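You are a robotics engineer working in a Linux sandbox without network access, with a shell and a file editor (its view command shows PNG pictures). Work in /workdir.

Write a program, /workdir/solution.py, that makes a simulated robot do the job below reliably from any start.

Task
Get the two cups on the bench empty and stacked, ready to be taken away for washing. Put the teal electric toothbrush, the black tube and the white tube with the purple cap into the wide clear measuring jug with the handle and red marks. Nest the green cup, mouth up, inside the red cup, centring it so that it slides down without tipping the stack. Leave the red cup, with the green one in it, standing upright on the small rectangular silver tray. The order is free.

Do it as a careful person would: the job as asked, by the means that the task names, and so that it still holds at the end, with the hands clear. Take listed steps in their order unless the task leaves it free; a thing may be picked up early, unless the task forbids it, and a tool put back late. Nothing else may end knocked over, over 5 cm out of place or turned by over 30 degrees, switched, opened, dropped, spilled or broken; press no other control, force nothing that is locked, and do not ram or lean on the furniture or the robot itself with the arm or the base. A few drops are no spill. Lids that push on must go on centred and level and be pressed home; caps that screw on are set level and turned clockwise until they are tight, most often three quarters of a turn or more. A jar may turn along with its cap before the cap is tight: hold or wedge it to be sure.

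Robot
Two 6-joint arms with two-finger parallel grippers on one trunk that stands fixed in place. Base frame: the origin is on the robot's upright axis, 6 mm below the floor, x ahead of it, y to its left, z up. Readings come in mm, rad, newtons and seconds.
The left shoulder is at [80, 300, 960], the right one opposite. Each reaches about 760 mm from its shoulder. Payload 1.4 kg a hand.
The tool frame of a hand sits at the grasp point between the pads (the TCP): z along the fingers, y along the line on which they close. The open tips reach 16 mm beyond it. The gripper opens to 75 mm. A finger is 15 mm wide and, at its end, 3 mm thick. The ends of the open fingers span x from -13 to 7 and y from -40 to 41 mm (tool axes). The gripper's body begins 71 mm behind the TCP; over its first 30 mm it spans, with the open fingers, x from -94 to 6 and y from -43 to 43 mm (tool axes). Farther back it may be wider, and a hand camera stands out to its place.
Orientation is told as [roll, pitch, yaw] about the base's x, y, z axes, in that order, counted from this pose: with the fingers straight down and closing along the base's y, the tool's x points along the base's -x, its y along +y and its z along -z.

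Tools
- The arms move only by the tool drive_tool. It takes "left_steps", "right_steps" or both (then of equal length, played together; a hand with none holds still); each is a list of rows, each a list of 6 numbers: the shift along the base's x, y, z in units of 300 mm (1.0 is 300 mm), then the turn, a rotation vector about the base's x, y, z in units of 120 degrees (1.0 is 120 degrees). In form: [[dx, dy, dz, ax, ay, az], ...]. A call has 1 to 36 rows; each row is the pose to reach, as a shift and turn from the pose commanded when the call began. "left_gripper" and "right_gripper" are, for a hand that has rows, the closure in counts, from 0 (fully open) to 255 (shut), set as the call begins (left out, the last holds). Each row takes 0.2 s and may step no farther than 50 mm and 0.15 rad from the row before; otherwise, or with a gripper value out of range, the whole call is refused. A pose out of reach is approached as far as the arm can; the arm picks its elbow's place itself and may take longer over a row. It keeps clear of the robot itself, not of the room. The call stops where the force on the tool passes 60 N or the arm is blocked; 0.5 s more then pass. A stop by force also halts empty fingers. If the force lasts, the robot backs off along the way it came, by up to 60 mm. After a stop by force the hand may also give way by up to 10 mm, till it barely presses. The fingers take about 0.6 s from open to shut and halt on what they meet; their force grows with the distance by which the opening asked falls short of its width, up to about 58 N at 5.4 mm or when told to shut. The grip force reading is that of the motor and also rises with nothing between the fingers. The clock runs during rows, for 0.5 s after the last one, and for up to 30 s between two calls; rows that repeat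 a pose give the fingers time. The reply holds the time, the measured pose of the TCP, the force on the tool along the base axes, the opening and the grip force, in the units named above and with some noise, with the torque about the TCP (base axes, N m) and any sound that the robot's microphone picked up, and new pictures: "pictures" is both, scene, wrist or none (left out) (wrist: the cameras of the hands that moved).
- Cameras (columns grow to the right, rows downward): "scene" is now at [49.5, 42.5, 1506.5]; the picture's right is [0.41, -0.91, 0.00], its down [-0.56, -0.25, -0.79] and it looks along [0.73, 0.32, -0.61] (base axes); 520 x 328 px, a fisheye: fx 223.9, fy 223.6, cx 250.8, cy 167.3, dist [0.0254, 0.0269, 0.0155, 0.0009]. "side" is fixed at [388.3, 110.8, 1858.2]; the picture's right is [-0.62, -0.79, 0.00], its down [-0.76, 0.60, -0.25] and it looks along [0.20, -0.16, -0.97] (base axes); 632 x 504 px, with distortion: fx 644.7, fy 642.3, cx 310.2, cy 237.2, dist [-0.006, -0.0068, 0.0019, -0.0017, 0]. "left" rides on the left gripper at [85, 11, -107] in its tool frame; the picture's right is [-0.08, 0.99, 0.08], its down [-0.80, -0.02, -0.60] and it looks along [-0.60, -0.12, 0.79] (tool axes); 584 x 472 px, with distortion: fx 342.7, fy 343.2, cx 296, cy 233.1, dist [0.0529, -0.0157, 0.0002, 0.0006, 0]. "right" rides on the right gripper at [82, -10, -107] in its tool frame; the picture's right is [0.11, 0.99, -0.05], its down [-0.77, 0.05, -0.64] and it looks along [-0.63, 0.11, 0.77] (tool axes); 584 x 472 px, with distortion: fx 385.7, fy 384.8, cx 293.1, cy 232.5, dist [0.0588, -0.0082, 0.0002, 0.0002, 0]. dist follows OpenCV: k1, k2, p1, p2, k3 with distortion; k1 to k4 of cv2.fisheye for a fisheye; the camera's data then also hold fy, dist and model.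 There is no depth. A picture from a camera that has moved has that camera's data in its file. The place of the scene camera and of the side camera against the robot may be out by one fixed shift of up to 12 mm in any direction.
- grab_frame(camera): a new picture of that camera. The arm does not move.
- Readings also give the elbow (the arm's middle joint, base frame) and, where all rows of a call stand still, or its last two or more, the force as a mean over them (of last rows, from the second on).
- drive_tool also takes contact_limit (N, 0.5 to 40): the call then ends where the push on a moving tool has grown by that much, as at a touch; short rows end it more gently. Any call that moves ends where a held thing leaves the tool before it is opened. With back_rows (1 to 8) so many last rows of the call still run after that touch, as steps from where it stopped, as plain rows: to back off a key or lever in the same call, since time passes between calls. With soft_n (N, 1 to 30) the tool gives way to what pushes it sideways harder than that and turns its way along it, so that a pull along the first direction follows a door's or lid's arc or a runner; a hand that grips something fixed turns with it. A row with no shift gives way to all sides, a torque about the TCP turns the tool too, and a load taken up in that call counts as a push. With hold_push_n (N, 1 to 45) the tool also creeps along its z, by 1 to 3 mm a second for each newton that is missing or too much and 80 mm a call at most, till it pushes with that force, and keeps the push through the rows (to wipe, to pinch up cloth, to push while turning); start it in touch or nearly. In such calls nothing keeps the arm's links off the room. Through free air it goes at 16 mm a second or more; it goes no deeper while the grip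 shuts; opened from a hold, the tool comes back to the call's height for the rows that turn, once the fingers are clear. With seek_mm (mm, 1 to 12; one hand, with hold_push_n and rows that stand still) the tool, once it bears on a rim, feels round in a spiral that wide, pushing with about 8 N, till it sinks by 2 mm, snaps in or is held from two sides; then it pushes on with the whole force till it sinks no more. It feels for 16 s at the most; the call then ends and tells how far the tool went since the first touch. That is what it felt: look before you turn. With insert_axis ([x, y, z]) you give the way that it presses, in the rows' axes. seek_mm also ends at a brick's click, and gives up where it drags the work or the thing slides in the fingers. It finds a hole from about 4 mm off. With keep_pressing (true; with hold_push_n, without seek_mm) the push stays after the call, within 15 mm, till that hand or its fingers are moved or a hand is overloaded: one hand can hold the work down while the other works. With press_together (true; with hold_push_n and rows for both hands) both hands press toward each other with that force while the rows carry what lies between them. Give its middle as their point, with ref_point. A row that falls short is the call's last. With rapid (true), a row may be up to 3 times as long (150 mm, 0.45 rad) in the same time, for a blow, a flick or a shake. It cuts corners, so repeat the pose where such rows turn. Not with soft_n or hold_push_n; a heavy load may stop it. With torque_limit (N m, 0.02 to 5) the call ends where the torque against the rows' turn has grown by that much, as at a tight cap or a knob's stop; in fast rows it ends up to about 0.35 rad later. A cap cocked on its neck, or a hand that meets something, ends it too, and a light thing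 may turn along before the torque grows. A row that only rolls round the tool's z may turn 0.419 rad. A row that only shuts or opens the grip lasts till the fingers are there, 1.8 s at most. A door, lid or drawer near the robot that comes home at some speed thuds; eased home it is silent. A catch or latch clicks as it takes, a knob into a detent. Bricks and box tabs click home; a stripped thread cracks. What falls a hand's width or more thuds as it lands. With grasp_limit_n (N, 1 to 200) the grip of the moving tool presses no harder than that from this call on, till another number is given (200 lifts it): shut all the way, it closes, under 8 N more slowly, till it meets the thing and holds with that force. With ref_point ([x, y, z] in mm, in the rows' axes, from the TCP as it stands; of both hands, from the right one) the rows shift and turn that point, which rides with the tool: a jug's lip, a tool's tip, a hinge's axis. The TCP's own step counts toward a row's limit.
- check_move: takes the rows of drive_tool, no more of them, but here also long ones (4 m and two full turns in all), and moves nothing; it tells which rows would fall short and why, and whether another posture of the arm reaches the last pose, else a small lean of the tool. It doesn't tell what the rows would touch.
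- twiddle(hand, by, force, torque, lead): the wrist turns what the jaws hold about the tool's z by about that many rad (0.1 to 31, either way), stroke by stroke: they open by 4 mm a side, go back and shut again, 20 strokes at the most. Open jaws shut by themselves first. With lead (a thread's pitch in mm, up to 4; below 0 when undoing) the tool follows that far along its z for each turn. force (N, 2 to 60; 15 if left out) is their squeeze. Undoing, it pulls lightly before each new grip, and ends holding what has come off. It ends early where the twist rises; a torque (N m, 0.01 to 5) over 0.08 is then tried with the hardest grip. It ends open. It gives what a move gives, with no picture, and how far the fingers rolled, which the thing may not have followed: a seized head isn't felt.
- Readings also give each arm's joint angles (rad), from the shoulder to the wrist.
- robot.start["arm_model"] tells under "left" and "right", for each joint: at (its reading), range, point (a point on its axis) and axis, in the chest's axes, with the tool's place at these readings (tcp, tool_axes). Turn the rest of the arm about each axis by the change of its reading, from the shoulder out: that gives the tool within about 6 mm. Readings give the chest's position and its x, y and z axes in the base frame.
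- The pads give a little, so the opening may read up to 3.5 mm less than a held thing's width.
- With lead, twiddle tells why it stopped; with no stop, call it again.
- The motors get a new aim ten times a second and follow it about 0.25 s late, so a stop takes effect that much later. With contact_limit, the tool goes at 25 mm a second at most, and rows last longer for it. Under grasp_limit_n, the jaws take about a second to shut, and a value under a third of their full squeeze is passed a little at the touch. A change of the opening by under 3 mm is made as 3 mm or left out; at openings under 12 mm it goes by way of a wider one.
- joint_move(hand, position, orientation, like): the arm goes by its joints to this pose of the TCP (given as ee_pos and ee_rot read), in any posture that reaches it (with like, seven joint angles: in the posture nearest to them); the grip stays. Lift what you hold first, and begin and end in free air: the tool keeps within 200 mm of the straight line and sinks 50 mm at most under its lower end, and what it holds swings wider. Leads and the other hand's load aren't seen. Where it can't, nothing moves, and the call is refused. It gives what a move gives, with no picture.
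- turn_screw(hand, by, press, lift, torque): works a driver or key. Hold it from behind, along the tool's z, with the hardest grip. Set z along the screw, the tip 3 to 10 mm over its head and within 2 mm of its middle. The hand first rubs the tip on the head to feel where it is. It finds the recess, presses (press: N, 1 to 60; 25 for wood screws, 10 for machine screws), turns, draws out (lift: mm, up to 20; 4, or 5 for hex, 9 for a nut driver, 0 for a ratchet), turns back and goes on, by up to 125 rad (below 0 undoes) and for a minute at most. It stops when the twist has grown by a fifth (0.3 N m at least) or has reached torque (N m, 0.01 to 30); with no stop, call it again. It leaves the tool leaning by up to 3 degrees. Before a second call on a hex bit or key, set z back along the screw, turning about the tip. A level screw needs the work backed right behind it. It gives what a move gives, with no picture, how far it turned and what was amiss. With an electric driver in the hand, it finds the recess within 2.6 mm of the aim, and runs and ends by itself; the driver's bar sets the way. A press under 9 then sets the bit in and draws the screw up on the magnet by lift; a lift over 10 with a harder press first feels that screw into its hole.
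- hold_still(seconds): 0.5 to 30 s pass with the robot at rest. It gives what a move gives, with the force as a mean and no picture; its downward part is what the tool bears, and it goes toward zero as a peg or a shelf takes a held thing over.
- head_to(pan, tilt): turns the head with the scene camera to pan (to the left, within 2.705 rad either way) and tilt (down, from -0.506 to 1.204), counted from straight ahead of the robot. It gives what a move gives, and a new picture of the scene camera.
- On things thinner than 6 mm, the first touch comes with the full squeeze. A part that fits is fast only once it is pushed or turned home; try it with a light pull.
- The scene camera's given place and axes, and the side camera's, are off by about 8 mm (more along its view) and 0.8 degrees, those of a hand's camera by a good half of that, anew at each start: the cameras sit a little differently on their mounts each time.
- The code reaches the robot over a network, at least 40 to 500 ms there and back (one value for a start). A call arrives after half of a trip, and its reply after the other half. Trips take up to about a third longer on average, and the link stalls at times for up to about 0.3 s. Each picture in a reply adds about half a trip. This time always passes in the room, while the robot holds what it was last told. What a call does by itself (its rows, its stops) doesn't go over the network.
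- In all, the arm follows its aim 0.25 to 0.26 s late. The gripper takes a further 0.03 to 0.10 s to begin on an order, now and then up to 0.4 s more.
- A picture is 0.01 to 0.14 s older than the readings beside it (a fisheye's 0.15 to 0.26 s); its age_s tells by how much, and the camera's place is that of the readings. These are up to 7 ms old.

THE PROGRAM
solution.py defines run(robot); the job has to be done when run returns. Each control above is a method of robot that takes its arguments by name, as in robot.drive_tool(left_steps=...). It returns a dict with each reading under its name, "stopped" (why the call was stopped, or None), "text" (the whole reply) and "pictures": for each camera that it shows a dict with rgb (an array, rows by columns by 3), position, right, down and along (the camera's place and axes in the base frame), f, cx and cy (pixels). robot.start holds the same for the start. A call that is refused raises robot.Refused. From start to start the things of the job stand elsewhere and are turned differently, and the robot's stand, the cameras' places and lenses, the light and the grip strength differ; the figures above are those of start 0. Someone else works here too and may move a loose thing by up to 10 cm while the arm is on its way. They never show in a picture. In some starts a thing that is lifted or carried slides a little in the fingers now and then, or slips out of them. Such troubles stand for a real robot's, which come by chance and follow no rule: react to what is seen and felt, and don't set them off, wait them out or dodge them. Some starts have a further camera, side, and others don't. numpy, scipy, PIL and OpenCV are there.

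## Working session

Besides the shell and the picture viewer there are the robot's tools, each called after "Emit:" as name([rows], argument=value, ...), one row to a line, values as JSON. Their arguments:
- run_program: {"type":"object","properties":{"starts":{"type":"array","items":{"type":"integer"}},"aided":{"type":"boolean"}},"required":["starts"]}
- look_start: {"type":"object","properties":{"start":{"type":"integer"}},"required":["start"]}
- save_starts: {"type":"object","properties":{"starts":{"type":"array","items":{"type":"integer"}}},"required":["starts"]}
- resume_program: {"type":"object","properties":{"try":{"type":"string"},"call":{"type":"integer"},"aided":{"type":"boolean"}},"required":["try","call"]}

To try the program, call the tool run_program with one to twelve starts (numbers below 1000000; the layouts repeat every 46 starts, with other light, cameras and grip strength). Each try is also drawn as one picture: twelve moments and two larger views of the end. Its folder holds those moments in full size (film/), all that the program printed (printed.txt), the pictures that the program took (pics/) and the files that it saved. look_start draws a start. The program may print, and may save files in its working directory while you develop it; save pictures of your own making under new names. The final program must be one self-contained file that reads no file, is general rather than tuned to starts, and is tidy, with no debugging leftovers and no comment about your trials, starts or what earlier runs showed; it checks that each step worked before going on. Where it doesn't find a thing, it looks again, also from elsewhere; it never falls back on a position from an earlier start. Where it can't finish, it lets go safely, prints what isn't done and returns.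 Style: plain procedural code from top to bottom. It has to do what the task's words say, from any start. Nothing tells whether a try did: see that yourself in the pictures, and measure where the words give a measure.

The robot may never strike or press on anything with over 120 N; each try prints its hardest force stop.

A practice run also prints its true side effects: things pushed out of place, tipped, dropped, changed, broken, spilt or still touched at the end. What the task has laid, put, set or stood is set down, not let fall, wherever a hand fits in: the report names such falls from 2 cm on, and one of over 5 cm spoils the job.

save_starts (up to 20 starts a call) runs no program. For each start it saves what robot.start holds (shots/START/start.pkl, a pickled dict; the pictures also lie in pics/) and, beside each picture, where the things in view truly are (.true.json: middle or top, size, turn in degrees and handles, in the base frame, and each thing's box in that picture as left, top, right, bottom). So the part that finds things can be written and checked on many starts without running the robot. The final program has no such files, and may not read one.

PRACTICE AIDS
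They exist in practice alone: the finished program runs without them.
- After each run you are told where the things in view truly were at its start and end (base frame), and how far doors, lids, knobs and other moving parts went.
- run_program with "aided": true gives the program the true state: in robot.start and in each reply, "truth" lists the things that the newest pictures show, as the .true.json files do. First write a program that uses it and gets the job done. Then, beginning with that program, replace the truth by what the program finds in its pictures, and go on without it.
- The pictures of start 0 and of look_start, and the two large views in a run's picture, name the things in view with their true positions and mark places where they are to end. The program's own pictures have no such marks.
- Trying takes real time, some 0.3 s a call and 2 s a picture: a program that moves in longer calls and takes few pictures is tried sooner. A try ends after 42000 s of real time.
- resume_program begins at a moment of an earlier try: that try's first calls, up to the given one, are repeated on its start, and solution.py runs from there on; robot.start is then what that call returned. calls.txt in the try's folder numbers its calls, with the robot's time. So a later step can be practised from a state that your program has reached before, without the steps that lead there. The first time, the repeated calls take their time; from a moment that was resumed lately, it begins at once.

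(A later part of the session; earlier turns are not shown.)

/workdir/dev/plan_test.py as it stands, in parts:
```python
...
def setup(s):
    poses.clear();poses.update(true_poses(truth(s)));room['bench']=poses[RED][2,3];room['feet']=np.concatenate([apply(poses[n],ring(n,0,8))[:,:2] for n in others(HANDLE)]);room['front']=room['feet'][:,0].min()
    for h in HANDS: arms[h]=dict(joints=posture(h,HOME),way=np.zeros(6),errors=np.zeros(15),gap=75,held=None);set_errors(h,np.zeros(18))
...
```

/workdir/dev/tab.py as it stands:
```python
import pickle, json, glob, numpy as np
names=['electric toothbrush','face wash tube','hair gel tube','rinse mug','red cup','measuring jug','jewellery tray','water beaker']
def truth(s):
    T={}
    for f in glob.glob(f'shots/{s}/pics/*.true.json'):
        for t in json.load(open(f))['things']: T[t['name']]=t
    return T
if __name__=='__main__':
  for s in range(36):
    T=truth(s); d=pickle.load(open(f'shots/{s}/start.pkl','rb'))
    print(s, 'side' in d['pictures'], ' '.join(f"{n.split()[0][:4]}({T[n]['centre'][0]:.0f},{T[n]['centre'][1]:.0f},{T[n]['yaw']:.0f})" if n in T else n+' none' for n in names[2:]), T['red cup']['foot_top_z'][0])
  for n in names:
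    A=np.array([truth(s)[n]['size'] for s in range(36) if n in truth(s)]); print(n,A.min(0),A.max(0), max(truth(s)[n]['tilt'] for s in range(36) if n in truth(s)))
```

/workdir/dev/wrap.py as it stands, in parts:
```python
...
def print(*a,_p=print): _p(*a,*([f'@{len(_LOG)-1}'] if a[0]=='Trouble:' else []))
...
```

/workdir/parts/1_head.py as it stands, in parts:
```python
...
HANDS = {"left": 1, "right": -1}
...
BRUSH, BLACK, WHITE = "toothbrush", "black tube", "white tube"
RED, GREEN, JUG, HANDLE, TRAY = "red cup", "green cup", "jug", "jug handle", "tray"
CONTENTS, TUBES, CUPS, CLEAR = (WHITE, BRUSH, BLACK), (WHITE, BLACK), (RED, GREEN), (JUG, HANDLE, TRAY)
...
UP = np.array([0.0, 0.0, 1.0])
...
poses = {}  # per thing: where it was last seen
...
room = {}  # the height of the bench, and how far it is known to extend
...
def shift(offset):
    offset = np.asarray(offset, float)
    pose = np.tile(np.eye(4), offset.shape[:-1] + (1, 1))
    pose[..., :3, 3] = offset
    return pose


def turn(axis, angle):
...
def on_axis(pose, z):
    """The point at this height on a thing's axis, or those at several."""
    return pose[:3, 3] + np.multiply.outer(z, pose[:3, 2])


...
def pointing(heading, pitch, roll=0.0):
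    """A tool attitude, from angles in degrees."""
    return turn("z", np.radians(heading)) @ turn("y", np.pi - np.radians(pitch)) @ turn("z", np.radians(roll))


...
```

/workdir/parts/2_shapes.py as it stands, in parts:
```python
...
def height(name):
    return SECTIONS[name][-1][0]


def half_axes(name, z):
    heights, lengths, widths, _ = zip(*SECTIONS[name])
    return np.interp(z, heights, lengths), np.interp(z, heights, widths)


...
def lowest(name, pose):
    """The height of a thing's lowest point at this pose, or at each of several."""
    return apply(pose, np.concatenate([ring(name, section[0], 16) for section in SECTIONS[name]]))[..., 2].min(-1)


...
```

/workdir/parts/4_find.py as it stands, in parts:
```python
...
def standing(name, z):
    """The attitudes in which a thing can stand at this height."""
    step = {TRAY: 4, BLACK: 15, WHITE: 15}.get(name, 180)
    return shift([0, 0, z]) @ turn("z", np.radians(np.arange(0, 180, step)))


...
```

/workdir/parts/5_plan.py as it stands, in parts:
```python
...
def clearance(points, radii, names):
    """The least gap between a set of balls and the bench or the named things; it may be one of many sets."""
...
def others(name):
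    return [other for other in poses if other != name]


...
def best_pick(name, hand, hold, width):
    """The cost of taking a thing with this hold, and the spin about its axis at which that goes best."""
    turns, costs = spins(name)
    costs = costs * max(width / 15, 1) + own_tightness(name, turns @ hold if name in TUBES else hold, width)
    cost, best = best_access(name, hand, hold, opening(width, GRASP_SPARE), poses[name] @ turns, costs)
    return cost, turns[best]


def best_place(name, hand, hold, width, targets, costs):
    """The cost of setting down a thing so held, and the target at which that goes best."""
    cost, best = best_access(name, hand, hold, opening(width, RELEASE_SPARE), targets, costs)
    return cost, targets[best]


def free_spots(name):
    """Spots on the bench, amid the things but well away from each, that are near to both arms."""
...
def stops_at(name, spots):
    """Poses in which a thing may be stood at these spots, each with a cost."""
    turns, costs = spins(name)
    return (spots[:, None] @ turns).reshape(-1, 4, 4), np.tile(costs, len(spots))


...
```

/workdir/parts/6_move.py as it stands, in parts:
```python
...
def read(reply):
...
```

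```bash
cd /workdir && cat > /tmp/t3.py <<'E'
__name__='x'
exec(open('/workdir/dev/plan_test.py').read())
rng=np.random.default_rng(0)
LG={WHITE:(45,75),BLACK:(70,110),BRUSH:(55,122)}
def lie(n,xy,h):
    p=turn('z',h)@turn('y',np.radians({WHITE:96,BLACK:95,BRUSH:90}[n]))@turn('z',np.pi/2)
    p[:2,3]=xy-on_axis(p,height(n)/2)[:2];p[2,3]=room['bench']-lowest(n,p);return p
def lholds(n):
    return [(shift(z*UP)@pointing(90,p,r)@shift(-b*UP),2*half_axes(n,z)[0],0,(z,p,r,b)) for z in LG[n] for p in range(30,151,10) for r in(0,180) for b in(5,9)]
from collections import Counter
C=Counter()
for k in range(36):
    setup(k);n=CONTENTS[k%3]
    for _ in range(200):
        xy=np.array([rng.uniform(480,700),rng.uniform(poses[JUG][1,3]-80,poses[RED][1,3])]);h=rng.uniform(-np.pi,np.pi)
        p=lie(n,xy,h)
        if clearance(on_axis(p,np.linspace(0,height(n),10)),20,others(n))>0: break
    poses[n]=p
    spots=free_spots(n);tg=stops_at(n,(shift(spots[:12,None])@standing(n,0)[::2]).reshape(-1,4,4))
    pk=[];both=[]
    for hand in HANDS:
        for hold,w,_,tag in lholds(n):
            c=best_pick(n,hand,hold,w)[0]
            if np.isfinite(c):
                pk.append(tag[1:3])
                c2=best_place(n,hand,hold,w,*tg)[0] if len(spots) else np.inf
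                if np.isfinite(c2): both.append((round(c+c2),hand[0],tag))
    C[n,bool(pk),bool(both)]+=1
    print(k,n,xy.round(),round(np.degrees(h)),len(spots),sorted(set(pk)),min(both,default=None),flush=True)
print(C)
E
timeout 560 python3 /tmp/t3.py | cut -c1-230
```

```text
0 white tube [550.  14.] -84 9 [] None
1 toothbrush [519. -88.] -133 12 [] None
2 black tube [ 530. -293.] 26 18 [] None
3 white tube [512.  13.] 6 5 [(120, 0), (130, 0), (140, 0)] None
4 toothbrush [ 485. -154.] -72 6 [(50, 180), (60, 0), (60, 180), (70, 0), (70, 180), (80, 0), (80, 180), (90, 0), (90, 180), (100, 0), (100, 180), (110, 0), (110, 180), (120, 0), (120, 180), (130, 0), (140, 0)] (5, 'r', (122, 70, 
5 black tube [631. -56.] -131 19 [] None
6 white tube [ 630. -113.] 133 24 [] None
7 toothbrush [ 653. -205.] 123 24 [] None
8 black tube [ 533. -200.] 80 10 [] None
9 white tube [ 573. -150.] 147 9 [] None
10 toothbrush [ 586. -243.] -15 24 [] None
11 black tube [ 607. -186.] 101 12 [] None
12 white tube [656. -98.] -27 21 [(140, 0)] None
13 toothbrush [ 588. -306.] -24 24 [] None
14 black tube [539. -55.] -149 21 [] None
15 white tube [689. -71.] -31 24 [] None
16 toothbrush [547.  -9.] -28 12 [(90, 180), (100, 180), (110, 0), (110, 180), (120, 0), (120, 180), (130, 0), (140, 0)] None
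17 black tube [ 618. -124.] -121 24 [] None
18 white tube [ 697. -196.] 126 18 [] None
19 toothbrush [ 588. -313.] -145 11 [] None
20 black tube [601. -90.] 63 24 [(120, 0), (130, 0), (140, 0)] None
21 white tube [ 519. -219.] 179 24 [(50, 180), (60, 180), (70, 180), (80, 180), (90, 180)] (11, 'r', (75, 50, 180, 9))
22 toothbrush [ 658. -161.] -62 20 [] None
23 black tube [602.  92.] 36 10 [] None
24 white tube [ 629. -339.] -145 24 [] None
25 toothbrush [ 505. -190.] 119 17 [] None
26 black tube [ 550. -144.] -140 15 [(50, 180), (60, 180), (70, 180)] (10, 'r', (110, 50, 180, 9))
27 white tube [667.   5.] 129 23 [] None
28 toothbrush [570. -77.] 166 24 [] None
29 black tube [498. -43.] -72 21 [(50, 180), (60, 180), (70, 0), (70, 180), (80, 0), (90, 0), (90, 180), (100, 0)] (7, 'r', (70, 70, 0, 5))
30 white tube [ 573. -160.] 51 12 [] None
31 toothbrush [ 658. -210.] 179 20 [] None
32 black tube [683. -63.] -87 6 [] None
33 white tube [ 579. -126.] -159 14 [] None
34 toothbrush [ 520. -408.] -161 24 [(40, 180), (50, 180), (60, 180)] None
35 black tube [ 535. -338.] -147 9 [] None
Counter({('white tube', False, False): 9, ('toothbrush', False, False): 9, ('black tube', False, False): 9, ('white tube', True, False): 2, ('toothbrush', True, False): 2, ('black tube', True, True): 2, ('toothbrush', True, True):
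```

Emit:
run_program(starts=[51,52,53,54,55,57,59,60,61,62,63,64], aided=true)

```text
start 51: the program ran to its end; ended at 1021 s after 395 calls; force stops 0; side effects: none; picture: runs/034_start51/film.png
truly, at the start (base frame, mm): electric toothbrush middle [541.0, 77.0, 938.0], turned 101.0 degrees; measuring jug middle [612.0, -200.0, 902.0], turned -22.0 degrees; face wash tube middle [663.0, 53.0, 930.0], turned 91.0 degrees; hair gel tube middle [527.0, -4.0, 892.0], turned -7.0 degrees; rinse mug middle [541.0, 77.0, 872.0], turned 101.0 degrees; red cup middle [663.0, 53.0, 877.0], turned 91.0 degrees; jewellery tray middle [614.0, 259.0, 838.0], turned 29.0 degrees; gold bangle middle [606.0, 383.0, 835.0], turned 90.0 degrees; polish drawer middle [582.0, 380.0, 708.0], slid to 39.0 (shut 0.0, open 240.0); silver locket middle [606.0, 462.0, 836.0], turned 90.0 degrees; toothbrush head middle [548.0, 79.0, 1035.0], turned to 0.0 degrees (shut 0.0, open 360.0); wide middle drawer middle [617.0, -123.0, 726.0], slid to 0.0 (shut 0.0, open 240.0); lipstick cap middle [766.0, -244.0, 881.0], turned -90.0 degrees; lipstick middle [766.0, -244.0, 863.0], turned -90.0 degrees; brush drawer middle [591.0, 380.0, 558.0], slid to 30.1 (shut 0.0, open 240.0); red nail tips middle [791.0, -319.0, 843.0], turned -90.0 degrees
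truly, at the end (base frame, mm): electric toothbrush middle [593.0, -220.0, 937.0], turned 119.0 degrees; measuring jug middle [612.0, -200.0, 902.0], turned -22.0 degrees; face wash tube middle [578.0, -184.0, 929.0], turned 61.0 degrees; hair gel tube middle [618.0, -188.0, 896.0], turned -74.0 degrees; rinse mug middle [616.0, 269.0, 881.0], turned 140.0 degrees; red cup middle [616.0, 269.0, 881.0], turned 140.0 degrees; jewellery tray middle [612.0, 262.0, 838.0], turned 29.0 degrees; toothbrush head middle [599.0, -216.0, 1034.0], turned to 0.0 degrees (shut 0.0, open 360.0); toothbrush button middle [608.0, -212.0, 929.0], slid to -0.0 (shut 0.0, open 3.0); gold bangle middle [606.0, 383.0, 835.0], turned 90.0 degrees; silver locket middle [606.0, 462.0, 836.0], turned 90.0 degrees; polish drawer middle [582.0, 380.0, 708.0], slid to 39.0 (shut 0.0, open 240.0)
truly, parts that move: polish drawer slides from 0 (shut) to 240 (open) mm: 39 at the start, 39 to 39 on the way, 39 at the end; toothbrush head turns from 0 (shut) to 360 (open) degrees: 0 at the start, 0 to 0 on the way, 0 at the end; wide middle drawer slides from 0 (shut) to 240 (open) mm: 0 at the start, 0 to 0 on the way, 0 at the end; brush drawer slides from 0 (shut) to 240 (open) mm: 30.1 at the start, 30.1 to 30.1 on the way, 30.1 at the end; toothbrush button slides from 0 (shut) to 3 (open) mm: -0 at the start, -0 to -0 on the way, -0 at the end; hair dryer switch turns from 0 (shut) to 50 (open) degrees: -0 at the start, -0 to -0 on the way, -0 at the end; wax heat dial turns from 0 (shut) to 140 (open) degrees: 0 at the start, 0 to 0 on the way, 0 at the end; cleaner start button slides from 0 (shut) to 3 (open) mm: -0 at the start, -0 to -0 on the way, -0 at the end
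Done.

start 52: the program ran to its end; ended at 870 s after 343 calls; force stops 0; side effects: none; picture: runs/034_start52/film.png
truly, at the start (base frame, mm): electric toothbrush middle [547.0, -53.0, 927.0], turned 93.0 degrees; measuring jug middle [608.0, -304.0, 891.0], turned -112.0 degrees; face wash tube middle [701.0, -36.0, 918.0], turned 80.0 degrees; hair gel tube middle [613.0, -139.0, 881.0], turned -59.0 degrees; rinse mug middle [547.0, -53.0, 861.0], turned 93.0 degrees; red cup middle [701.0, -36.0, 866.0], turned 80.0 degrees; jewellery tray middle [665.0, 128.0, 826.0], turned 28.0 degrees; gold bangle middle [593.0, 402.0, 823.0], turned 94.0 degrees; silver locket middle [587.0, 481.0, 824.0], turned 94.0 degrees; polish drawer middle [608.0, 400.0, 697.0], slid to 0.0 (shut 0.0, open 240.0); toothbrush head middle [554.0, -52.0, 1023.0], turned to 0.0 degrees (shut 0.0, open 360.0); wide middle drawer middle [641.0, -101.0, 715.0], slid to 0.0 (shut 0.0, open 240.0); lipstick cap middle [740.0, -188.0, 870.0], turned -66.0 degrees; lipstick middle [740.0, -188.0, 852.0], turned -66.0 degrees; red nail tips middle [789.0, -325.0, 832.0], turned -101.0 degrees; water beaker middle [798.0, 261.0, 884.0], turned 94.0 degrees
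truly, at the end (base frame, mm): electric toothbrush middle [598.0, -271.0, 926.0], turned 5.0 degrees; measuring jug middle [607.0, -304.0, 891.0], turned -112.0 degrees; face wash tube middle [842.0, -339.0, 834.0], turned -37.0 degrees; hair gel tube middle [619.0, -304.0, 885.0], turned -178.0 degrees; rinse mug middle [672.0, 132.0, 870.0], turned 129.0 degrees; red cup middle [672.0, 133.0, 870.0], turned 91.0 degrees; jewellery tray middle [665.0, 128.0, 826.0], turned 27.0 degrees; toothbrush head middle [599.0, -279.0, 1022.0], turned to 0.0 degrees (shut 0.0, open 360.0); toothbrush button middle [600.0, -289.0, 917.0], slid to -0.0 (shut 0.0, open 3.0); gold bangle middle [593.0, 402.0, 823.0], turned 94.0 degrees; silver locket middle [587.0, 481.0, 824.0], turned 94.0 degrees; lipstick cap middle [740.0, -188.0, 870.0], turned -66.0 degrees
truly, parts that move: polish drawer slides from 0 (shut) to 240 (open) mm: 0 at the start, 0 to 0 on the way, 0 at the end; toothbrush head turns from 0 (shut) to 360 (open) degrees: 0 at the start, 0 to 0 on the way, 0 at the end; wide middle drawer slides from 0 (shut) to 240 (open) mm: 0 at the start, 0 to 0 on the way, 0 at the end; toothbrush button slides from 0 (shut) to 3 (open) mm: -0 at the start, -0 to -0 on the way, -0 at the end; hair dryer switch turns from 0 (shut) to 50 (open) degrees: -0 at the start, -0 to -0 on the way, -0 at the end; wax heat dial turns from 0 (shut) to 140 (open) degrees: 0 at the start, 0 to 0 on the way, 0 at the end; roller heater switch turns from 0 (shut) to 50 (open) degrees: -0 at the start, -0 to -0 on the way, -0 at the end; cleaner start button slides from 0 (shut) to 3 (open) mm: -0 at the start, -0 to -0 on the way, -0 at the end
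Trouble: the black tube slipped out of the fingers @168
Not done: the black tube in the jug

start 53: the program ran to its end; ended at 850 s after 327 calls; force stops 0; side effects: none; picture: runs/034_start53/film.png
truly, at the start (base frame, mm): electric toothbrush middle [532.0, 4.0, 931.0], turned 87.0 degrees; measuring jug middle [552.0, -262.0, 895.0], turned -72.0 degrees; face wash tube middle [644.0, -19.0, 923.0], turned 68.0 degrees; hair gel tube middle [501.0, -93.0, 885.0], turned -110.0 degrees; rinse mug middle [532.0, 4.0, 865.0], turned 87.0 degrees; red cup middle [644.0, -19.0, 870.0], turned 68.0 degrees; jewellery tray middle [630.0, 264.0, 831.0], turned 132.0 degrees; nail polish cap middle [582.0, 336.0, 720.0], turned -90.0 degrees; nail polish cap middle [584.0, 376.0, 720.0], turned -86.0 degrees; gold bangle middle [638.0, 432.0, 828.0], turned 85.0 degrees; nail polish cap middle [593.0, 462.0, 720.0], turned -97.0 degrees; polish drawer middle [609.0, 432.0, 701.0], slid to 43.8 (shut 0.0, open 240.0); nail polish middle [631.0, 373.0, 687.0], turned -100.0 degrees; nail polish middle [593.0, 462.0, 687.0], turned -97.0 degrees; hair roller middle [521.0, -458.0, 695.0], turned -90.0 degrees; nail polish cap middle [598.0, 502.0, 720.0], turned -105.0 degrees
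truly, at the end (base frame, mm): electric toothbrush middle [541.0, -271.0, 930.0], turned 111.0 degrees; measuring jug middle [552.0, -262.0, 895.0], turned -72.0 degrees; face wash tube middle [525.0, -236.0, 922.0], turned 53.0 degrees; hair gel tube middle [565.0, -246.0, 889.0], turned -82.0 degrees; rinse mug middle [634.0, 260.0, 874.0], turned 113.0 degrees; red cup middle [634.0, 260.0, 874.0], turned 113.0 degrees; jewellery tray middle [630.0, 264.0, 831.0], turned 132.0 degrees; toothbrush head middle [548.0, -268.0, 1027.0], turned to 0.0 degrees (shut 0.0, open 360.0); gold bangle middle [638.0, 432.0, 828.0], turned 85.0 degrees; lipstick cap middle [690.0, -184.0, 874.0], turned -110.0 degrees; lipstick middle [690.0, -184.0, 856.0], turned -110.0 degrees; silver locket middle [645.0, 511.0, 829.0], turned 85.0 degrees
truly, parts that move: polish drawer slides from 0 (shut) to 240 (open) mm: 43.8 at the start, 43.8 to 43.8 on the way, 43.8 at the end; toothbrush head turns from 0 (shut) to 360 (open) degrees: 0 at the start, 0 to 0 on the way, 0 at the end; roller drawer slides from 0 (shut) to 240 (open) mm: 46.6 at the start, 46.6 to 46.6 on the way, 46.6 at the end; toothbrush button slides from 0 (shut) to 3 (open) mm: -0 at the start, -0 to -0 on the way, -0 at the end; wide middle drawer slides from 0 (shut) to 240 (open) mm: 0 at the start, 0 to 0 on the way, 0 at the end; hair dryer switch turns from 0 (shut) to 50 (open) degrees: -0 at the start, -0 to -0 on the way, -0 at the end; wax heat dial turns from 0 (shut) to 140 (open) degrees: 0 at the start, 0 to 0 on the way, 0 at the end; roller heater switch turns from 0 (shut) to 50 (open) degrees: -0 at the start, -0 to -0 on the way, -0 at the end
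Done.

start 54: the program ran to its end; ended at 1462 s after 479 calls; force stops 0; side effects: none; picture: runs/034_start54/film.png
truly, at the start (base frame, mm): electric toothbrush middle [540.0, -6.0, 934.0], turned 86.0 degrees; measuring jug middle [581.0, -240.0, 898.0], turned -171.0 degrees; face wash tube middle [658.0, -10.0, 925.0], turned 76.0 degrees; hair gel tube middle [559.0, -80.0, 888.0], turned -173.0 degrees; rinse mug middle [540.0, -6.0, 868.0], turned 86.0 degrees; red cup middle [658.0, -10.0, 873.0], turned 76.0 degrees; jewellery tray middle [601.0, 213.0, 833.0], turned -132.0 degrees; gold bangle middle [661.0, 370.0, 830.0], turned 84.0 degrees; silver locket middle [669.0, 450.0, 831.0], turned 84.0 degrees; polish drawer middle [676.0, 366.0, 704.0], slid to 0.0 (shut 0.0, open 240.0); toothbrush head middle [548.0, -6.0, 1030.0], turned to 0.0 degrees (shut 0.0, open 360.0); wide middle drawer middle [625.0, -134.0, 722.0], slid to 0.0 (shut 0.0, open 240.0); lipstick cap middle [736.0, -274.0, 877.0], turned -39.0 degrees; lipstick middle [736.0, -274.0, 859.0], turned -39.0 degrees; brush drawer middle [676.0, 366.0, 554.0], slid to 0.0 (shut 0.0, open 240.0); water beaker middle [848.0, 279.0, 890.0], turned 84.0 degrees
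truly, at the end (base frame, mm): electric toothbrush middle [627.0, -219.0, 925.0], turned -3.0 degrees; measuring jug middle [581.0, -240.0, 898.0], turned -171.0 degrees; face wash tube middle [577.0, -255.0, 924.0], turned 138.0 degrees; hair gel tube middle [633.0, -237.0, 894.0], turned 58.0 degrees; rinse mug middle [606.0, 211.0, 877.0], turned 108.0 degrees; red cup middle [606.0, 211.0, 877.0], turned 109.0 degrees; jewellery tray middle [602.0, 212.0, 833.0], turned -132.0 degrees; toothbrush head middle [677.0, -235.0, 1006.0], turned to -0.0 degrees (shut 0.0, open 360.0); gold bangle middle [661.0, 370.0, 830.0], turned 84.0 degrees; silver locket middle [669.0, 450.0, 831.0], turned 84.0 degrees; lipstick cap middle [736.0, -274.0, 877.0], turned -39.0 degrees; lipstick middle [736.0, -274.0, 859.0], turned -39.0 degrees
truly, parts that move: polish drawer slides from 0 (shut) to 240 (open) mm: 0 at the start, 0 to 0 on the way, 0 at the end; toothbrush head turns from 0 (shut) to 360 (open) degrees: 0 at the start, 0 to 0 on the way, -0 at the end; wide middle drawer slides from 0 (shut) to 240 (open) mm: 0 at the start, 0 to 0 on the way, 0 at the end; brush drawer slides from 0 (shut) to 240 (open) mm: 0 at the start, 0 to 0 on the way, 0 at the end; toothbrush button slides from 0 (shut) to 3 (open) mm: -0 at the start, -0 to -0 on the way, -0 at the end; hair dryer switch turns from 0 (shut) to 50 (open) degrees: -0 at the start, -0 to -0 on the way, -0 at the end; wax heat dial turns from 0 (shut) to 140 (open) degrees: 0 at the start, 0 to 0 on the way, 0 at the end; cleaner start button slides from 0 (shut) to 3 (open) mm: -0 at the start, -0 to -0 on the way, -0 at the end
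Trouble: the red cup slipped out of the fingers @334
Done.

start 55: the program ran to its end; ended at 1049 s after 364 calls; force stops 0; side effects: none; picture: runs/034_start55/film.png
truly, at the start (base frame, mm): electric toothbrush middle [524.0, 35.0, 928.0], turned 112.0 degrees; measuring jug middle [645.0, -143.0, 892.0], turned -85.0 degrees; face wash tube middle [642.0, 33.0, 919.0], turned 76.0 degrees; hair gel tube middle [556.0, -180.0, 882.0], turned 9.0 degrees; rinse mug middle [524.0, 35.0, 862.0], turned 112.0 degrees; red cup middle [642.0, 33.0, 867.0], turned 76.0 degrees; jewellery tray middle [634.0, 199.0, 827.0], turned 149.0 degrees; gold bangle middle [564.0, 411.0, 824.0], turned 96.0 degrees; silver locket middle [555.0, 490.0, 825.0], turned 96.0 degrees; polish drawer middle [579.0, 410.0, 697.0], slid to 0.0 (shut 0.0, open 240.0); toothbrush head middle [531.0, 38.0, 1024.0], turned to 0.0 degrees (shut 0.0, open 360.0); wide middle drawer middle [629.0, -90.0, 716.0], slid to 0.0 (shut 0.0, open 240.0); lipstick cap middle [748.0, -172.0, 870.0], turned -106.0 degrees; water beaker middle [763.0, 373.0, 884.0], turned 96.0 degrees; lipstick middle [748.0, -172.0, 853.0], turned -106.0 degrees; brush drawer middle [579.0, 410.0, 547.0], slid to 0.0 (shut 0.0, open 240.0)
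truly, at the end (base frame, mm): electric toothbrush middle [628.0, -110.0, 927.0], turned 95.0 degrees; measuring jug middle [645.0, -143.0, 892.0], turned -85.0 degrees; face wash tube middle [630.0, -152.0, 918.0], turned 137.0 degrees; hair gel tube middle [665.0, -117.0, 886.0], turned 113.0 degrees; rinse mug middle [641.0, 198.0, 871.0], turned 139.0 degrees; red cup middle [641.0, 198.0, 871.0], turned 100.0 degrees; jewellery tray middle [634.0, 199.0, 827.0], turned 149.0 degrees; toothbrush head middle [636.0, -109.0, 1023.0], turned to 5.1 degrees (shut 0.0, open 360.0); gold bangle middle [564.0, 411.0, 824.0], turned 96.0 degrees; toothbrush button middle [646.0, -108.0, 918.0], slid to -0.0 (shut 0.0, open 3.0); silver locket middle [555.0, 490.0, 825.0], turned 96.0 degrees
truly, parts that move: polish drawer slides from 0 (shut) to 240 (open) mm: 0 at the start, 0 to 0 on the way, 0 at the end; toothbrush head turns from 0 (shut) to 360 (open) degrees: 0 at the start, 0 to 5.1 on the way, 5.1 at the end; wide middle drawer slides from 0 (shut) to 240 (open) mm: 0 at the start, 0 to 0 on the way, 0 at the end; brush drawer slides from 0 (shut) to 240 (open) mm: 0 at the start, 0 to 0 on the way, 0 at the end; roller drawer slides from 0 (shut) to 240 (open) mm: 0 at the start, 0 to 0 on the way, 0 at the end; toothbrush button slides from 0 (shut) to 3 (open) mm: -0 at the start, -0 to -0 on the way, -0 at the end; hair dryer switch turns from 0 (shut) to 50 (open) degrees: -0 at the start, -0 to -0 on the way, -0 at the end; wax heat dial turns from 0 (shut) to 140 (open) degrees: 0 at the start, 0 to 0 on the way, 0 at the end
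Done.

start 57: the program ran to its end; ended at 1085 s after 395 calls; force stops 0; side effects: none; picture: runs/034_start57/film.png
truly, at the start (base frame, mm): electric toothbrush middle [553.0, 41.0, 926.0], turned 100.0 degrees; measuring jug middle [671.0, -161.0, 890.0], turned 91.0 degrees; face wash tube middle [664.0, 18.0, 917.0], turned 80.0 degrees; hair gel tube middle [543.0, -143.0, 880.0], turned 33.0 degrees; rinse mug middle [553.0, 41.0, 860.0], turned 100.0 degrees; red cup middle [664.0, 18.0, 865.0], turned 80.0 degrees; jewellery tray middle [600.0, 219.0, 825.0], turned 163.0 degrees; silver locket middle [611.0, 537.0, 823.0], turned 91.0 degrees; toothbrush head middle [561.0, 42.0, 1022.0], turned to 0.0 degrees (shut 0.0, open 360.0); polish drawer middle [627.0, 454.0, 695.0], slid to 0.0 (shut 0.0, open 240.0); wide middle drawer middle [633.0, -48.0, 714.0], slid to 0.0 (shut 0.0, open 240.0); roller drawer middle [641.0, -550.0, 695.0], slid to 0.0 (shut 0.0, open 240.0); water beaker middle [809.0, 326.0, 882.0], turned 91.0 degrees; lipstick cap middle [774.0, -124.0, 869.0], turned -124.0 degrees; lipstick middle [774.0, -124.0, 851.0], turned -124.0 degrees; plum nail tips middle [814.0, -381.0, 831.0], turned -89.0 degrees
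truly, at the end (base frame, mm): electric toothbrush middle [651.0, -161.0, 925.0], turned 93.0 degrees; measuring jug middle [671.0, -161.0, 890.0], turned 91.0 degrees; face wash tube middle [659.0, -200.0, 916.0], turned 153.0 degrees; hair gel tube middle [689.0, -169.0, 884.0], turned 99.0 degrees; rinse mug middle [608.0, 222.0, 869.0], turned 88.0 degrees; red cup middle [608.0, 222.0, 869.0], turned 89.0 degrees; jewellery tray middle [600.0, 221.0, 825.0], turned 163.0 degrees; toothbrush head middle [659.0, -160.0, 1021.0], turned to -0.0 degrees (shut 0.0, open 360.0); toothbrush button middle [669.0, -160.0, 916.0], slid to -0.0 (shut 0.0, open 3.0); gold bangle middle [612.0, 457.0, 822.0], turned 91.0 degrees; silver locket middle [611.0, 537.0, 823.0], turned 91.0 degrees
truly, parts that move: toothbrush head turns from 0 (shut) to 360 (open) degrees: 0 at the start, 0 to 0 on the way, -0 at the end; polish drawer slides from 0 (shut) to 240 (open) mm: 0 at the start, 0 to 0 on the way, 0 at the end; wide middle drawer slides from 0 (shut) to 240 (open) mm: 0 at the start, 0 to 0 on the way, 0 at the end; roller drawer slides from 0 (shut) to 240 (open) mm: 0 at the start, 0 to 0 on the way, 0 at the end; second hair clip jaw turns from 0 (shut) to 30 (open) degrees: -0 at the start, -0 to -0 on the way, -0 at the end; toothbrush button slides from 0 (shut) to 3 (open) mm: -0 at the start, -0 to -0 on the way, -0 at the end; hair dryer switch turns from 0 (shut) to 50 (open) degrees: -0 at the start, -0 to -0 on the way, -0 at the end; wax heat dial turns from 0 (shut) to 140 (open) degrees: 0 at the start, 0 to 0 on the way, 0 at the end
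Done.

start 59: the program ran to its end; ended at 1155 s after 407 calls; force stops 0; side effects: none; picture: runs/034_start59/film.png
truly, at the start (base frame, mm): electric toothbrush middle [569.0, -48.0, 936.0], turned 75.0 degrees; measuring jug middle [585.0, -326.0, 900.0], turned -91.0 degrees; face wash tube middle [703.0, -123.0, 927.0], turned 82.0 degrees; hair gel tube middle [516.0, -137.0, 890.0], turned 89.0 degrees; rinse mug middle [569.0, -48.0, 870.0], turned 75.0 degrees; red cup middle [703.0, -123.0, 875.0], turned 82.0 degrees; jewellery tray middle [578.0, 141.0, 835.0], turned -35.0 degrees; gold bangle middle [623.0, 325.0, 832.0], turned 86.0 degrees; silver locket middle [629.0, 405.0, 833.0], turned 86.0 degrees; wide middle drawer middle [600.0, -180.0, 724.0], slid to 0.0 (shut 0.0, open 240.0); polish drawer middle [638.0, 321.0, 705.0], slid to 0.0 (shut 0.0, open 240.0); lipstick cap middle [696.0, -352.0, 879.0], turned -112.0 degrees; lipstick middle [696.0, -352.0, 861.0], turned -112.0 degrees; toothbrush head middle [576.0, -50.0, 1032.0], turned to 0.0 degrees (shut 0.0, open 360.0); wax tin middle [785.0, -217.0, 860.0], turned -103.0 degrees; brush drawer middle [638.0, 321.0, 555.0], slid to 0.0 (shut 0.0, open 240.0)
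truly, at the end (base frame, mm): electric toothbrush middle [570.0, -329.0, 935.0], turned 90.0 degrees; measuring jug middle [590.0, -329.0, 900.0], turned -97.0 degrees; face wash tube middle [574.0, -293.0, 926.0], turned 40.0 degrees; hair gel tube middle [609.0, -310.0, 890.0], turned 139.0 degrees; rinse mug middle [559.0, 158.0, 879.0], turned 81.0 degrees; red cup middle [559.0, 158.0, 879.0], turned 120.0 degrees; jewellery tray middle [581.0, 145.0, 835.0], turned -36.0 degrees; toothbrush head middle [578.0, -329.0, 1031.0], turned to 0.0 degrees (shut 0.0, open 360.0); gold bangle middle [623.0, 325.0, 832.0], turned 86.0 degrees; silver locket middle [629.0, 405.0, 833.0], turned 86.0 degrees; lipstick cap middle [696.0, -352.0, 879.0], turned -112.0 degrees; lipstick middle [696.0, -352.0, 861.0], turned -112.0 degrees
truly, parts that move: wide middle drawer slides from 0 (shut) to 240 (open) mm: 0 at the start, 0 to 0 on the way, 0 at the end; polish drawer slides from 0 (shut) to 240 (open) mm: 0 at the start, 0 to 0 on the way, 0 at the end; toothbrush head turns from 0 (shut) to 360 (open) degrees: 0 at the start, 0 to 0 on the way, 0 at the end; brush drawer slides from 0 (shut) to 240 (open) mm: 0 at the start, 0 to 0 on the way, 0 at the end; toothbrush button slides from 0 (shut) to 3 (open) mm: -0 at the start, -0 to -0 on the way, -0 at the end; hair dryer switch turns from 0 (shut) to 50 (open) degrees: -0 at the start, -0 to -0 on the way, -0 at the end; wax heat dial turns from 0 (shut) to 140 (open) degrees: 0 at the start, 0 to 0 on the way, 0 at the end; roller heater switch turns from 0 (shut) to 50 (open) degrees: -0 at the start, -0 to -0 on the way, -0 at the end
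Trouble: not seen where expected: green cup @310
Done.

start 60: the program ran to its end; ended at 1026 s after 375 calls; force stops 0; side effects: none; picture: runs/034_start60/film.png
truly, at the start (base frame, mm): electric toothbrush middle [526.0, -15.0, 920.0], turned 83.0 degrees; measuring jug middle [620.0, -183.0, 884.0], turned -91.0 degrees; face wash tube middle [666.0, -28.0, 912.0], turned 106.0 degrees; hair gel tube middle [508.0, -241.0, 874.0], turned -42.0 degrees; rinse mug middle [526.0, -15.0, 854.0], turned 83.0 degrees; red cup middle [666.0, -28.0, 859.0], turned 106.0 degrees; jewellery tray middle [598.0, 209.0, 820.0], turned 7.0 degrees; gold bangle middle [612.0, 350.0, 817.0], turned 89.0 degrees; silver locket middle [613.0, 430.0, 818.0], turned 89.0 degrees; polish drawer middle [627.0, 347.0, 690.0], slid to 0.0 (shut 0.0, open 240.0); wide middle drawer middle [615.0, -155.0, 708.0], slid to 0.0 (shut 0.0, open 240.0); toothbrush head middle [533.0, -16.0, 1017.0], turned to 0.0 degrees (shut 0.0, open 360.0); lipstick cap middle [737.0, -226.0, 863.0], turned -119.0 degrees; lipstick middle [737.0, -226.0, 845.0], turned -119.0 degrees; red nail tips middle [786.0, -354.0, 825.0], turned -91.0 degrees; water beaker middle [805.0, 298.0, 877.0], turned 89.0 degrees
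truly, at the end (base frame, mm): electric toothbrush middle [601.0, -150.0, 919.0], turned 74.0 degrees; measuring jug middle [620.0, -183.0, 884.0], turned -91.0 degrees; face wash tube middle [604.0, -188.0, 911.0], turned 145.0 degrees; hair gel tube middle [638.0, -161.0, 878.0], turned -71.0 degrees; rinse mug middle [602.0, 204.0, 863.0], turned 107.0 degrees; red cup middle [602.0, 205.0, 863.0], turned 142.0 degrees; jewellery tray middle [598.0, 208.0, 820.0], turned 7.0 degrees; toothbrush head middle [608.0, -152.0, 1016.0], turned to 0.0 degrees (shut 0.0, open 360.0); gold bangle middle [612.0, 350.0, 817.0], turned 89.0 degrees; silver locket middle [613.0, 430.0, 818.0], turned 89.0 degrees; lipstick cap middle [737.0, -226.0, 863.0], turned -119.0 degrees
truly, parts that move: polish drawer slides from 0 (shut) to 240 (open) mm: 0 at the start, 0 to 0 on the way, 0 at the end; wide middle drawer slides from 0 (shut) to 240 (open) mm: 0 at the start, 0 to 0 on the way, 0 at the end; toothbrush head turns from 0 (shut) to 360 (open) degrees: 0 at the start, 0 to 0 on the way, 0 at the end; toothbrush button slides from 0 (shut) to 3 (open) mm: -0 at the start, -0 to -0 on the way, -0 at the end; hair dryer switch turns from 0 (shut) to 50 (open) degrees: -0 at the start, -0 to -0 on the way, -0 at the end; wax heat dial turns from 0 (shut) to 140 (open) degrees: 0 at the start, 0 to 0 on the way, 0 at the end; roller heater switch turns from 0 (shut) to 50 (open) degrees: -0 at the start, -0 to -0 on the way, -0 at the end; brush drawer slides from 0 (shut) to 240 (open) mm: 0 at the start, 0 to 0 on the way, 0 at the end
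Trouble: not seen where expected: green cup @259
Trouble: the green cup doesn't go in @319
Done.

start 61: the program ran to its end; ended at 2135 s after 1016 calls; force stops 0; side effects: none; picture: runs/034_start61/film.png
truly, at the start (base frame, mm): electric toothbrush middle [544.0, -25.0, 936.0], turned 91.0 degrees; measuring jug middle [665.0, -267.0, 900.0], turned -82.0 degrees; face wash tube middle [655.0, -5.0, 928.0], turned 92.0 degrees; hair gel tube middle [596.0, -145.0, 890.0], turned 2.0 degrees; rinse mug middle [544.0, -25.0, 871.0], turned 91.0 degrees; red cup middle [655.0, -5.0, 876.0], turned 92.0 degrees; jewellery tray middle [625.0, 298.0, 836.0], turned -106.0 degrees; gold bangle middle [626.0, 439.0, 833.0], turned 88.0 degrees; polish drawer middle [604.0, 437.0, 706.0], slid to 36.9 (shut 0.0, open 240.0); silver locket middle [628.0, 519.0, 834.0], turned 88.0 degrees; hair roller middle [566.0, -504.0, 702.0], turned -87.0 degrees; toothbrush head middle [551.0, -25.0, 1033.0], turned to 0.0 degrees (shut 0.0, open 360.0); hair roller middle [557.0, -553.0, 700.0], turned -92.0 degrees; wide middle drawer middle [626.0, -67.0, 724.0], slid to 0.0 (shut 0.0, open 240.0); roller drawer middle [570.0, -568.0, 706.0], slid to 42.0 (shut 0.0, open 240.0); lipstick cap middle [742.0, -172.0, 879.0], turned -52.0 degrees
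truly, at the end (base frame, mm): electric toothbrush middle [640.0, -250.0, 935.0], turned 37.0 degrees; measuring jug middle [665.0, -267.0, 900.0], turned -82.0 degrees; face wash tube middle [676.0, -239.0, 927.0], turned 124.0 degrees; hair gel tube middle [600.0, -143.0, 890.0], turned -28.0 degrees; rinse mug middle [627.0, 298.0, 880.0], turned 125.0 degrees; red cup middle [628.0, 299.0, 880.0], turned 127.0 degrees; jewellery tray middle [625.0, 298.0, 836.0], turned -106.0 degrees; toothbrush head middle [645.0, -256.0, 1032.0], turned to 0.0 degrees (shut 0.0, open 360.0); toothbrush button middle [651.0, -265.0, 927.0], slid to -0.0 (shut 0.0, open 3.0); gold bangle middle [626.0, 439.0, 833.0], turned 88.0 degrees; silver locket middle [628.0, 519.0, 834.0], turned 88.0 degrees; lipstick cap middle [742.0, -172.0, 879.0], turned -52.0 degrees
truly, parts that move: polish drawer slides from 0 (shut) to 240 (open) mm: 36.9 at the start, 36.9 to 36.9 on the way, 36.9 at the end; toothbrush head turns from 0 (shut) to 360 (open) degrees: 0 at the start, 0 to 0 on the way, 0 at the end; wide middle drawer slides from 0 (shut) to 240 (open) mm: 0 at the start, 0 to 0 on the way, 0 at the end; roller drawer slides from 0 (shut) to 240 (open) mm: 42 at the start, 42 to 42 on the way, 42 at the end; toothbrush button slides from 0 (shut) to 3 (open) mm: -0 at the start, -0 to -0 on the way, -0 at the end; hair dryer switch turns from 0 (shut) to 50 (open) degrees: -0 at the start, -0 to -0 on the way, -0 at the end; wax heat dial turns from 0 (shut) to 140 (open) degrees: 0 at the start, 0 to 0 on the way, 0 at the end; cleaner start button slides from 0 (shut) to 3 (open) mm: -0 at the start, -0 to -0 on the way, -0 at the end
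Trouble: the white tube slipped out of the fingers @71
Trouble: the white tube slipped out of the fingers @101
Not done: the white tube in the jug

start 62: the program ran to its end; ended at 1034 s after 398 calls; force stops 0; side effects: none; picture: runs/034_start62/film.png
truly, at the start (base frame, mm): electric toothbrush middle [548.0, 91.0, 937.0], turned 110.0 degrees; measuring jug middle [660.0, -107.0, 901.0], turned 68.0 degrees; face wash tube middle [642.0, 83.0, 928.0], turned 74.0 degrees; hair gel tube middle [538.0, -93.0, 891.0], turned 34.0 degrees; rinse mug middle [548.0, 91.0, 871.0], turned 110.0 degrees; red cup middle [642.0, 83.0, 876.0], turned 74.0 degrees; jewellery tray middle [595.0, 268.0, 836.0], turned 147.0 degrees; gold bangle middle [595.0, 468.0, 833.0], turned 92.0 degrees; toothbrush button middle [565.0, 97.0, 928.0], slid to -0.0 (shut 0.0, open 3.0); hair roller middle [584.0, -430.0, 700.0], turned -84.0 degrees; toothbrush head middle [555.0, 94.0, 1033.0], turned to 0.0 degrees (shut 0.0, open 360.0); polish drawer middle [576.0, 464.0, 706.0], slid to 34.3 (shut 0.0, open 240.0); hair roller middle [587.0, -478.0, 701.0], turned -83.0 degrees; silver locket middle [592.0, 547.0, 834.0], turned 92.0 degrees; hair roller middle [581.0, -527.0, 700.0], turned -88.0 degrees; roller drawer middle [596.0, -541.0, 706.0], slid to 47.4 (shut 0.0, open 240.0)
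truly, at the end (base frame, mm): electric toothbrush middle [634.0, -105.0, 936.0], turned 88.0 degrees; measuring jug middle [660.0, -107.0, 901.0], turned 68.0 degrees; face wash tube middle [646.0, -142.0, 927.0], turned -5.0 degrees; hair gel tube middle [670.0, -113.0, 895.0], turned 107.0 degrees; rinse mug middle [596.0, 271.0, 880.0], turned 101.0 degrees; red cup middle [596.0, 271.0, 880.0], turned 102.0 degrees; jewellery tray middle [595.0, 268.0, 836.0], turned 147.0 degrees; toothbrush head middle [642.0, -105.0, 1032.0], turned to 0.0 degrees (shut 0.0, open 360.0); toothbrush button middle [652.0, -105.0, 927.0], slid to -0.0 (shut 0.0, open 3.0); gold bangle middle [595.0, 468.0, 833.0], turned 92.0 degrees; silver locket middle [592.0, 547.0, 834.0], turned 92.0 degrees
truly, parts that move: toothbrush button slides from 0 (shut) to 3 (open) mm: -0 at the start, -0 to -0 on the way, -0 at the end; toothbrush head turns from 0 (shut) to 360 (open) degrees: 0 at the start, 0 to 0 on the way, 0 at the end; polish drawer slides from 0 (shut) to 240 (open) mm: 34.3 at the start, 34.3 to 34.3 on the way, 34.3 at the end; roller drawer slides from 0 (shut) to 240 (open) mm: 47.4 at the start, 47.4 to 47.4 on the way, 47.4 at the end; wide middle drawer slides from 0 (shut) to 240 (open) mm: 0 at the start, 0 to 0 on the way, 0 at the end; hair dryer switch turns from 0 (shut) to 50 (open) degrees: -0 at the start, -0 to -0 on the way, -0 at the end; wax heat dial turns from 0 (shut) to 140 (open) degrees: 0 at the start, 0 to 0 on the way, 0 at the end
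Done.

start 63: the program ran to its end; ended at 1371 s after 522 calls; force stops 0; side effects: none; picture: runs/034_start63/film.png
truly, at the start (base frame, mm): electric toothbrush middle [564.0, 82.0, 928.0], turned 101.0 degrees; measuring jug middle [663.0, -208.0, 892.0], turned 96.0 degrees; face wash tube middle [694.0, 54.0, 919.0], turned 83.0 degrees; hair gel tube middle [543.0, -146.0, 882.0], turned -166.0 degrees; rinse mug middle [564.0, 82.0, 862.0], turned 101.0 degrees; red cup middle [694.0, 54.0, 867.0], turned 83.0 degrees; jewellery tray middle [749.0, 227.0, 827.0], turned 104.0 degrees; gold bangle middle [627.0, 373.0, 824.0], turned 92.0 degrees; silver locket middle [625.0, 453.0, 825.0], turned 92.0 degrees; toothbrush head middle [572.0, 83.0, 1024.0], turned to 0.0 degrees (shut 0.0, open 360.0); polish drawer middle [642.0, 371.0, 698.0], slid to 0.0 (shut 0.0, open 240.0); wide middle drawer middle [624.0, -132.0, 716.0], slid to 30.3 (shut 0.0, open 240.0); lipstick cap middle [808.0, -247.0, 871.0], turned -88.0 degrees; lipstick middle [808.0, -247.0, 853.0], turned -88.0 degrees; brush drawer middle [642.0, 371.0, 548.0], slid to 0.0 (shut 0.0, open 240.0); water beaker middle [822.0, 354.0, 884.0], turned 92.0 degrees
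truly, at the end (base frame, mm): electric toothbrush middle [641.0, -210.0, 927.0], turned 71.0 degrees; measuring jug middle [666.0, -211.0, 892.0], turned 96.0 degrees; face wash tube middle [663.0, -252.0, 918.0], turned 6.0 degrees; hair gel tube middle [686.0, -216.0, 886.0], turned 111.0 degrees; rinse mug middle [747.0, 236.0, 871.0], turned 129.0 degrees; red cup middle [747.0, 235.0, 871.0], turned 127.0 degrees; jewellery tray middle [749.0, 227.0, 827.0], turned 104.0 degrees; toothbrush head middle [648.0, -212.0, 1023.0], turned to 0.0 degrees (shut 0.0, open 360.0); toothbrush button middle [658.0, -215.0, 918.0], slid to -0.0 (shut 0.0, open 3.0); gold bangle middle [627.0, 373.0, 824.0], turned 92.0 degrees; silver locket middle [625.0, 453.0, 825.0], turned 92.0 degrees
truly, parts that move: toothbrush head turns from 0 (shut) to 360 (open) degrees: 0 at the start, 0 to 0 on the way, 0 at the end; polish drawer slides from 0 (shut) to 240 (open) mm: 0 at the start, 0 to 0 on the way, 0 at the end; wide middle drawer slides from 0 (shut) to 240 (open) mm: 30.3 at the start, 30.3 to 30.3 on the way, 30.3 at the end; brush drawer slides from 0 (shut) to 240 (open) mm: 0 at the start, 0 to 0 on the way, 0 at the end; toothbrush button slides from 0 (shut) to 3 (open) mm: -0 at the start, -0 to -0 on the way, -0 at the end; hair dryer switch turns from 0 (shut) to 50 (open) degrees: -0 at the start, -0 to -0 on the way, -0 at the end; wax heat dial turns from 0 (shut) to 140 (open) degrees: 0 at the start, 0 to 0 on the way, 0 at the end; roller heater switch turns from 0 (shut) to 50 (open) degrees: -0 at the start, -0 to -0 on the way, -0 at the end
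Trouble: not seen where expected: green cup @349
Done.

start 64: the program ran to its end; ended at 1000 s after 412 calls; force stops 0; side effects: none; picture: runs/034_start64/film.png
truly, at the start (base frame, mm): electric toothbrush middle [564.0, 96.0, 932.0], turned 101.0 degrees; measuring jug middle [589.0, -158.0, 896.0], turned 151.0 degrees; face wash tube middle [689.0, 105.0, 924.0], turned 108.0 degrees; hair gel tube middle [581.0, 12.0, 886.0], turned -39.0 degrees; rinse mug middle [564.0, 96.0, 866.0], turned 101.0 degrees; red cup middle [689.0, 105.0, 871.0], turned 108.0 degrees; jewellery tray middle [670.0, 246.0, 832.0], turned -122.0 degrees; gold bangle middle [620.0, 431.0, 829.0], turned 90.0 degrees; toothbrush head middle [572.0, 98.0, 1029.0], turned to 0.0 degrees (shut 0.0, open 360.0); silver locket middle [621.0, 510.0, 830.0], turned 90.0 degrees; polish drawer middle [636.0, 428.0, 702.0], slid to 0.0 (shut 0.0, open 240.0); wide middle drawer middle [634.0, -75.0, 720.0], slid to 0.0 (shut 0.0, open 240.0); roller drawer middle [606.0, -577.0, 702.0], slid to 27.8 (shut 0.0, open 240.0); lipstick cap middle [785.0, -195.0, 875.0], turned -90.0 degrees; lipstick middle [785.0, -195.0, 857.0], turned -90.0 degrees; lip pencil middle [577.0, 317.0, 520.0], turned -90.0 degrees
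truly, at the end (base frame, mm): electric toothbrush middle [601.0, -188.0, 931.0], turned 104.0 degrees; measuring jug middle [589.0, -158.0, 896.0], turned 151.0 degrees; face wash tube middle [588.0, -147.0, 923.0], turned -146.0 degrees; hair gel tube middle [623.0, -161.0, 890.0], turned -71.0 degrees; rinse mug middle [677.0, 243.0, 875.0], turned 132.0 degrees; red cup middle [677.0, 243.0, 875.0], turned 135.0 degrees; jewellery tray middle [679.0, 246.0, 832.0], turned -122.0 degrees; toothbrush head middle [608.0, -186.0, 1028.0], turned to 0.0 degrees (shut 0.0, open 360.0); gold bangle middle [620.0, 431.0, 829.0], turned 90.0 degrees; silver locket middle [621.0, 510.0, 830.0], turned 90.0 degrees
truly, parts that move: toothbrush head turns from 0 (shut) to 360 (open) degrees: 0 at the start, 0 to 0 on the way, 0 at the end; polish drawer slides from 0 (shut) to 240 (open) mm: 0 at the start, 0 to 0 on the way, 0 at the end; wide middle drawer slides from 0 (shut) to 240 (open) mm: 0 at the start, 0 to 0 on the way, 0 at the end; roller drawer slides from 0 (shut) to 240 (open) mm: 27.8 at the start, 27.8 to 27.8 on the way, 27.8 at the end; toothbrush button slides from 0 (shut) to 3 (open) mm: -0 at the start, -0 to -0 on the way, -0 at the end; hair dryer switch turns from 0 (shut) to 50 (open) degrees: -0 at the start, -0 to -0 on the way, -0 at the end; wax heat dial turns from 0 (shut) to 140 (open) degrees: 0 at the start, 0 to 0 on the way, 0 at the end; cleaner start button slides from 0 (shut) to 3 (open) mm: -0 at the start, -0 to -0 on the way, -0 at the end
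Trouble: the black tube doesn't go in @237
Done.
```

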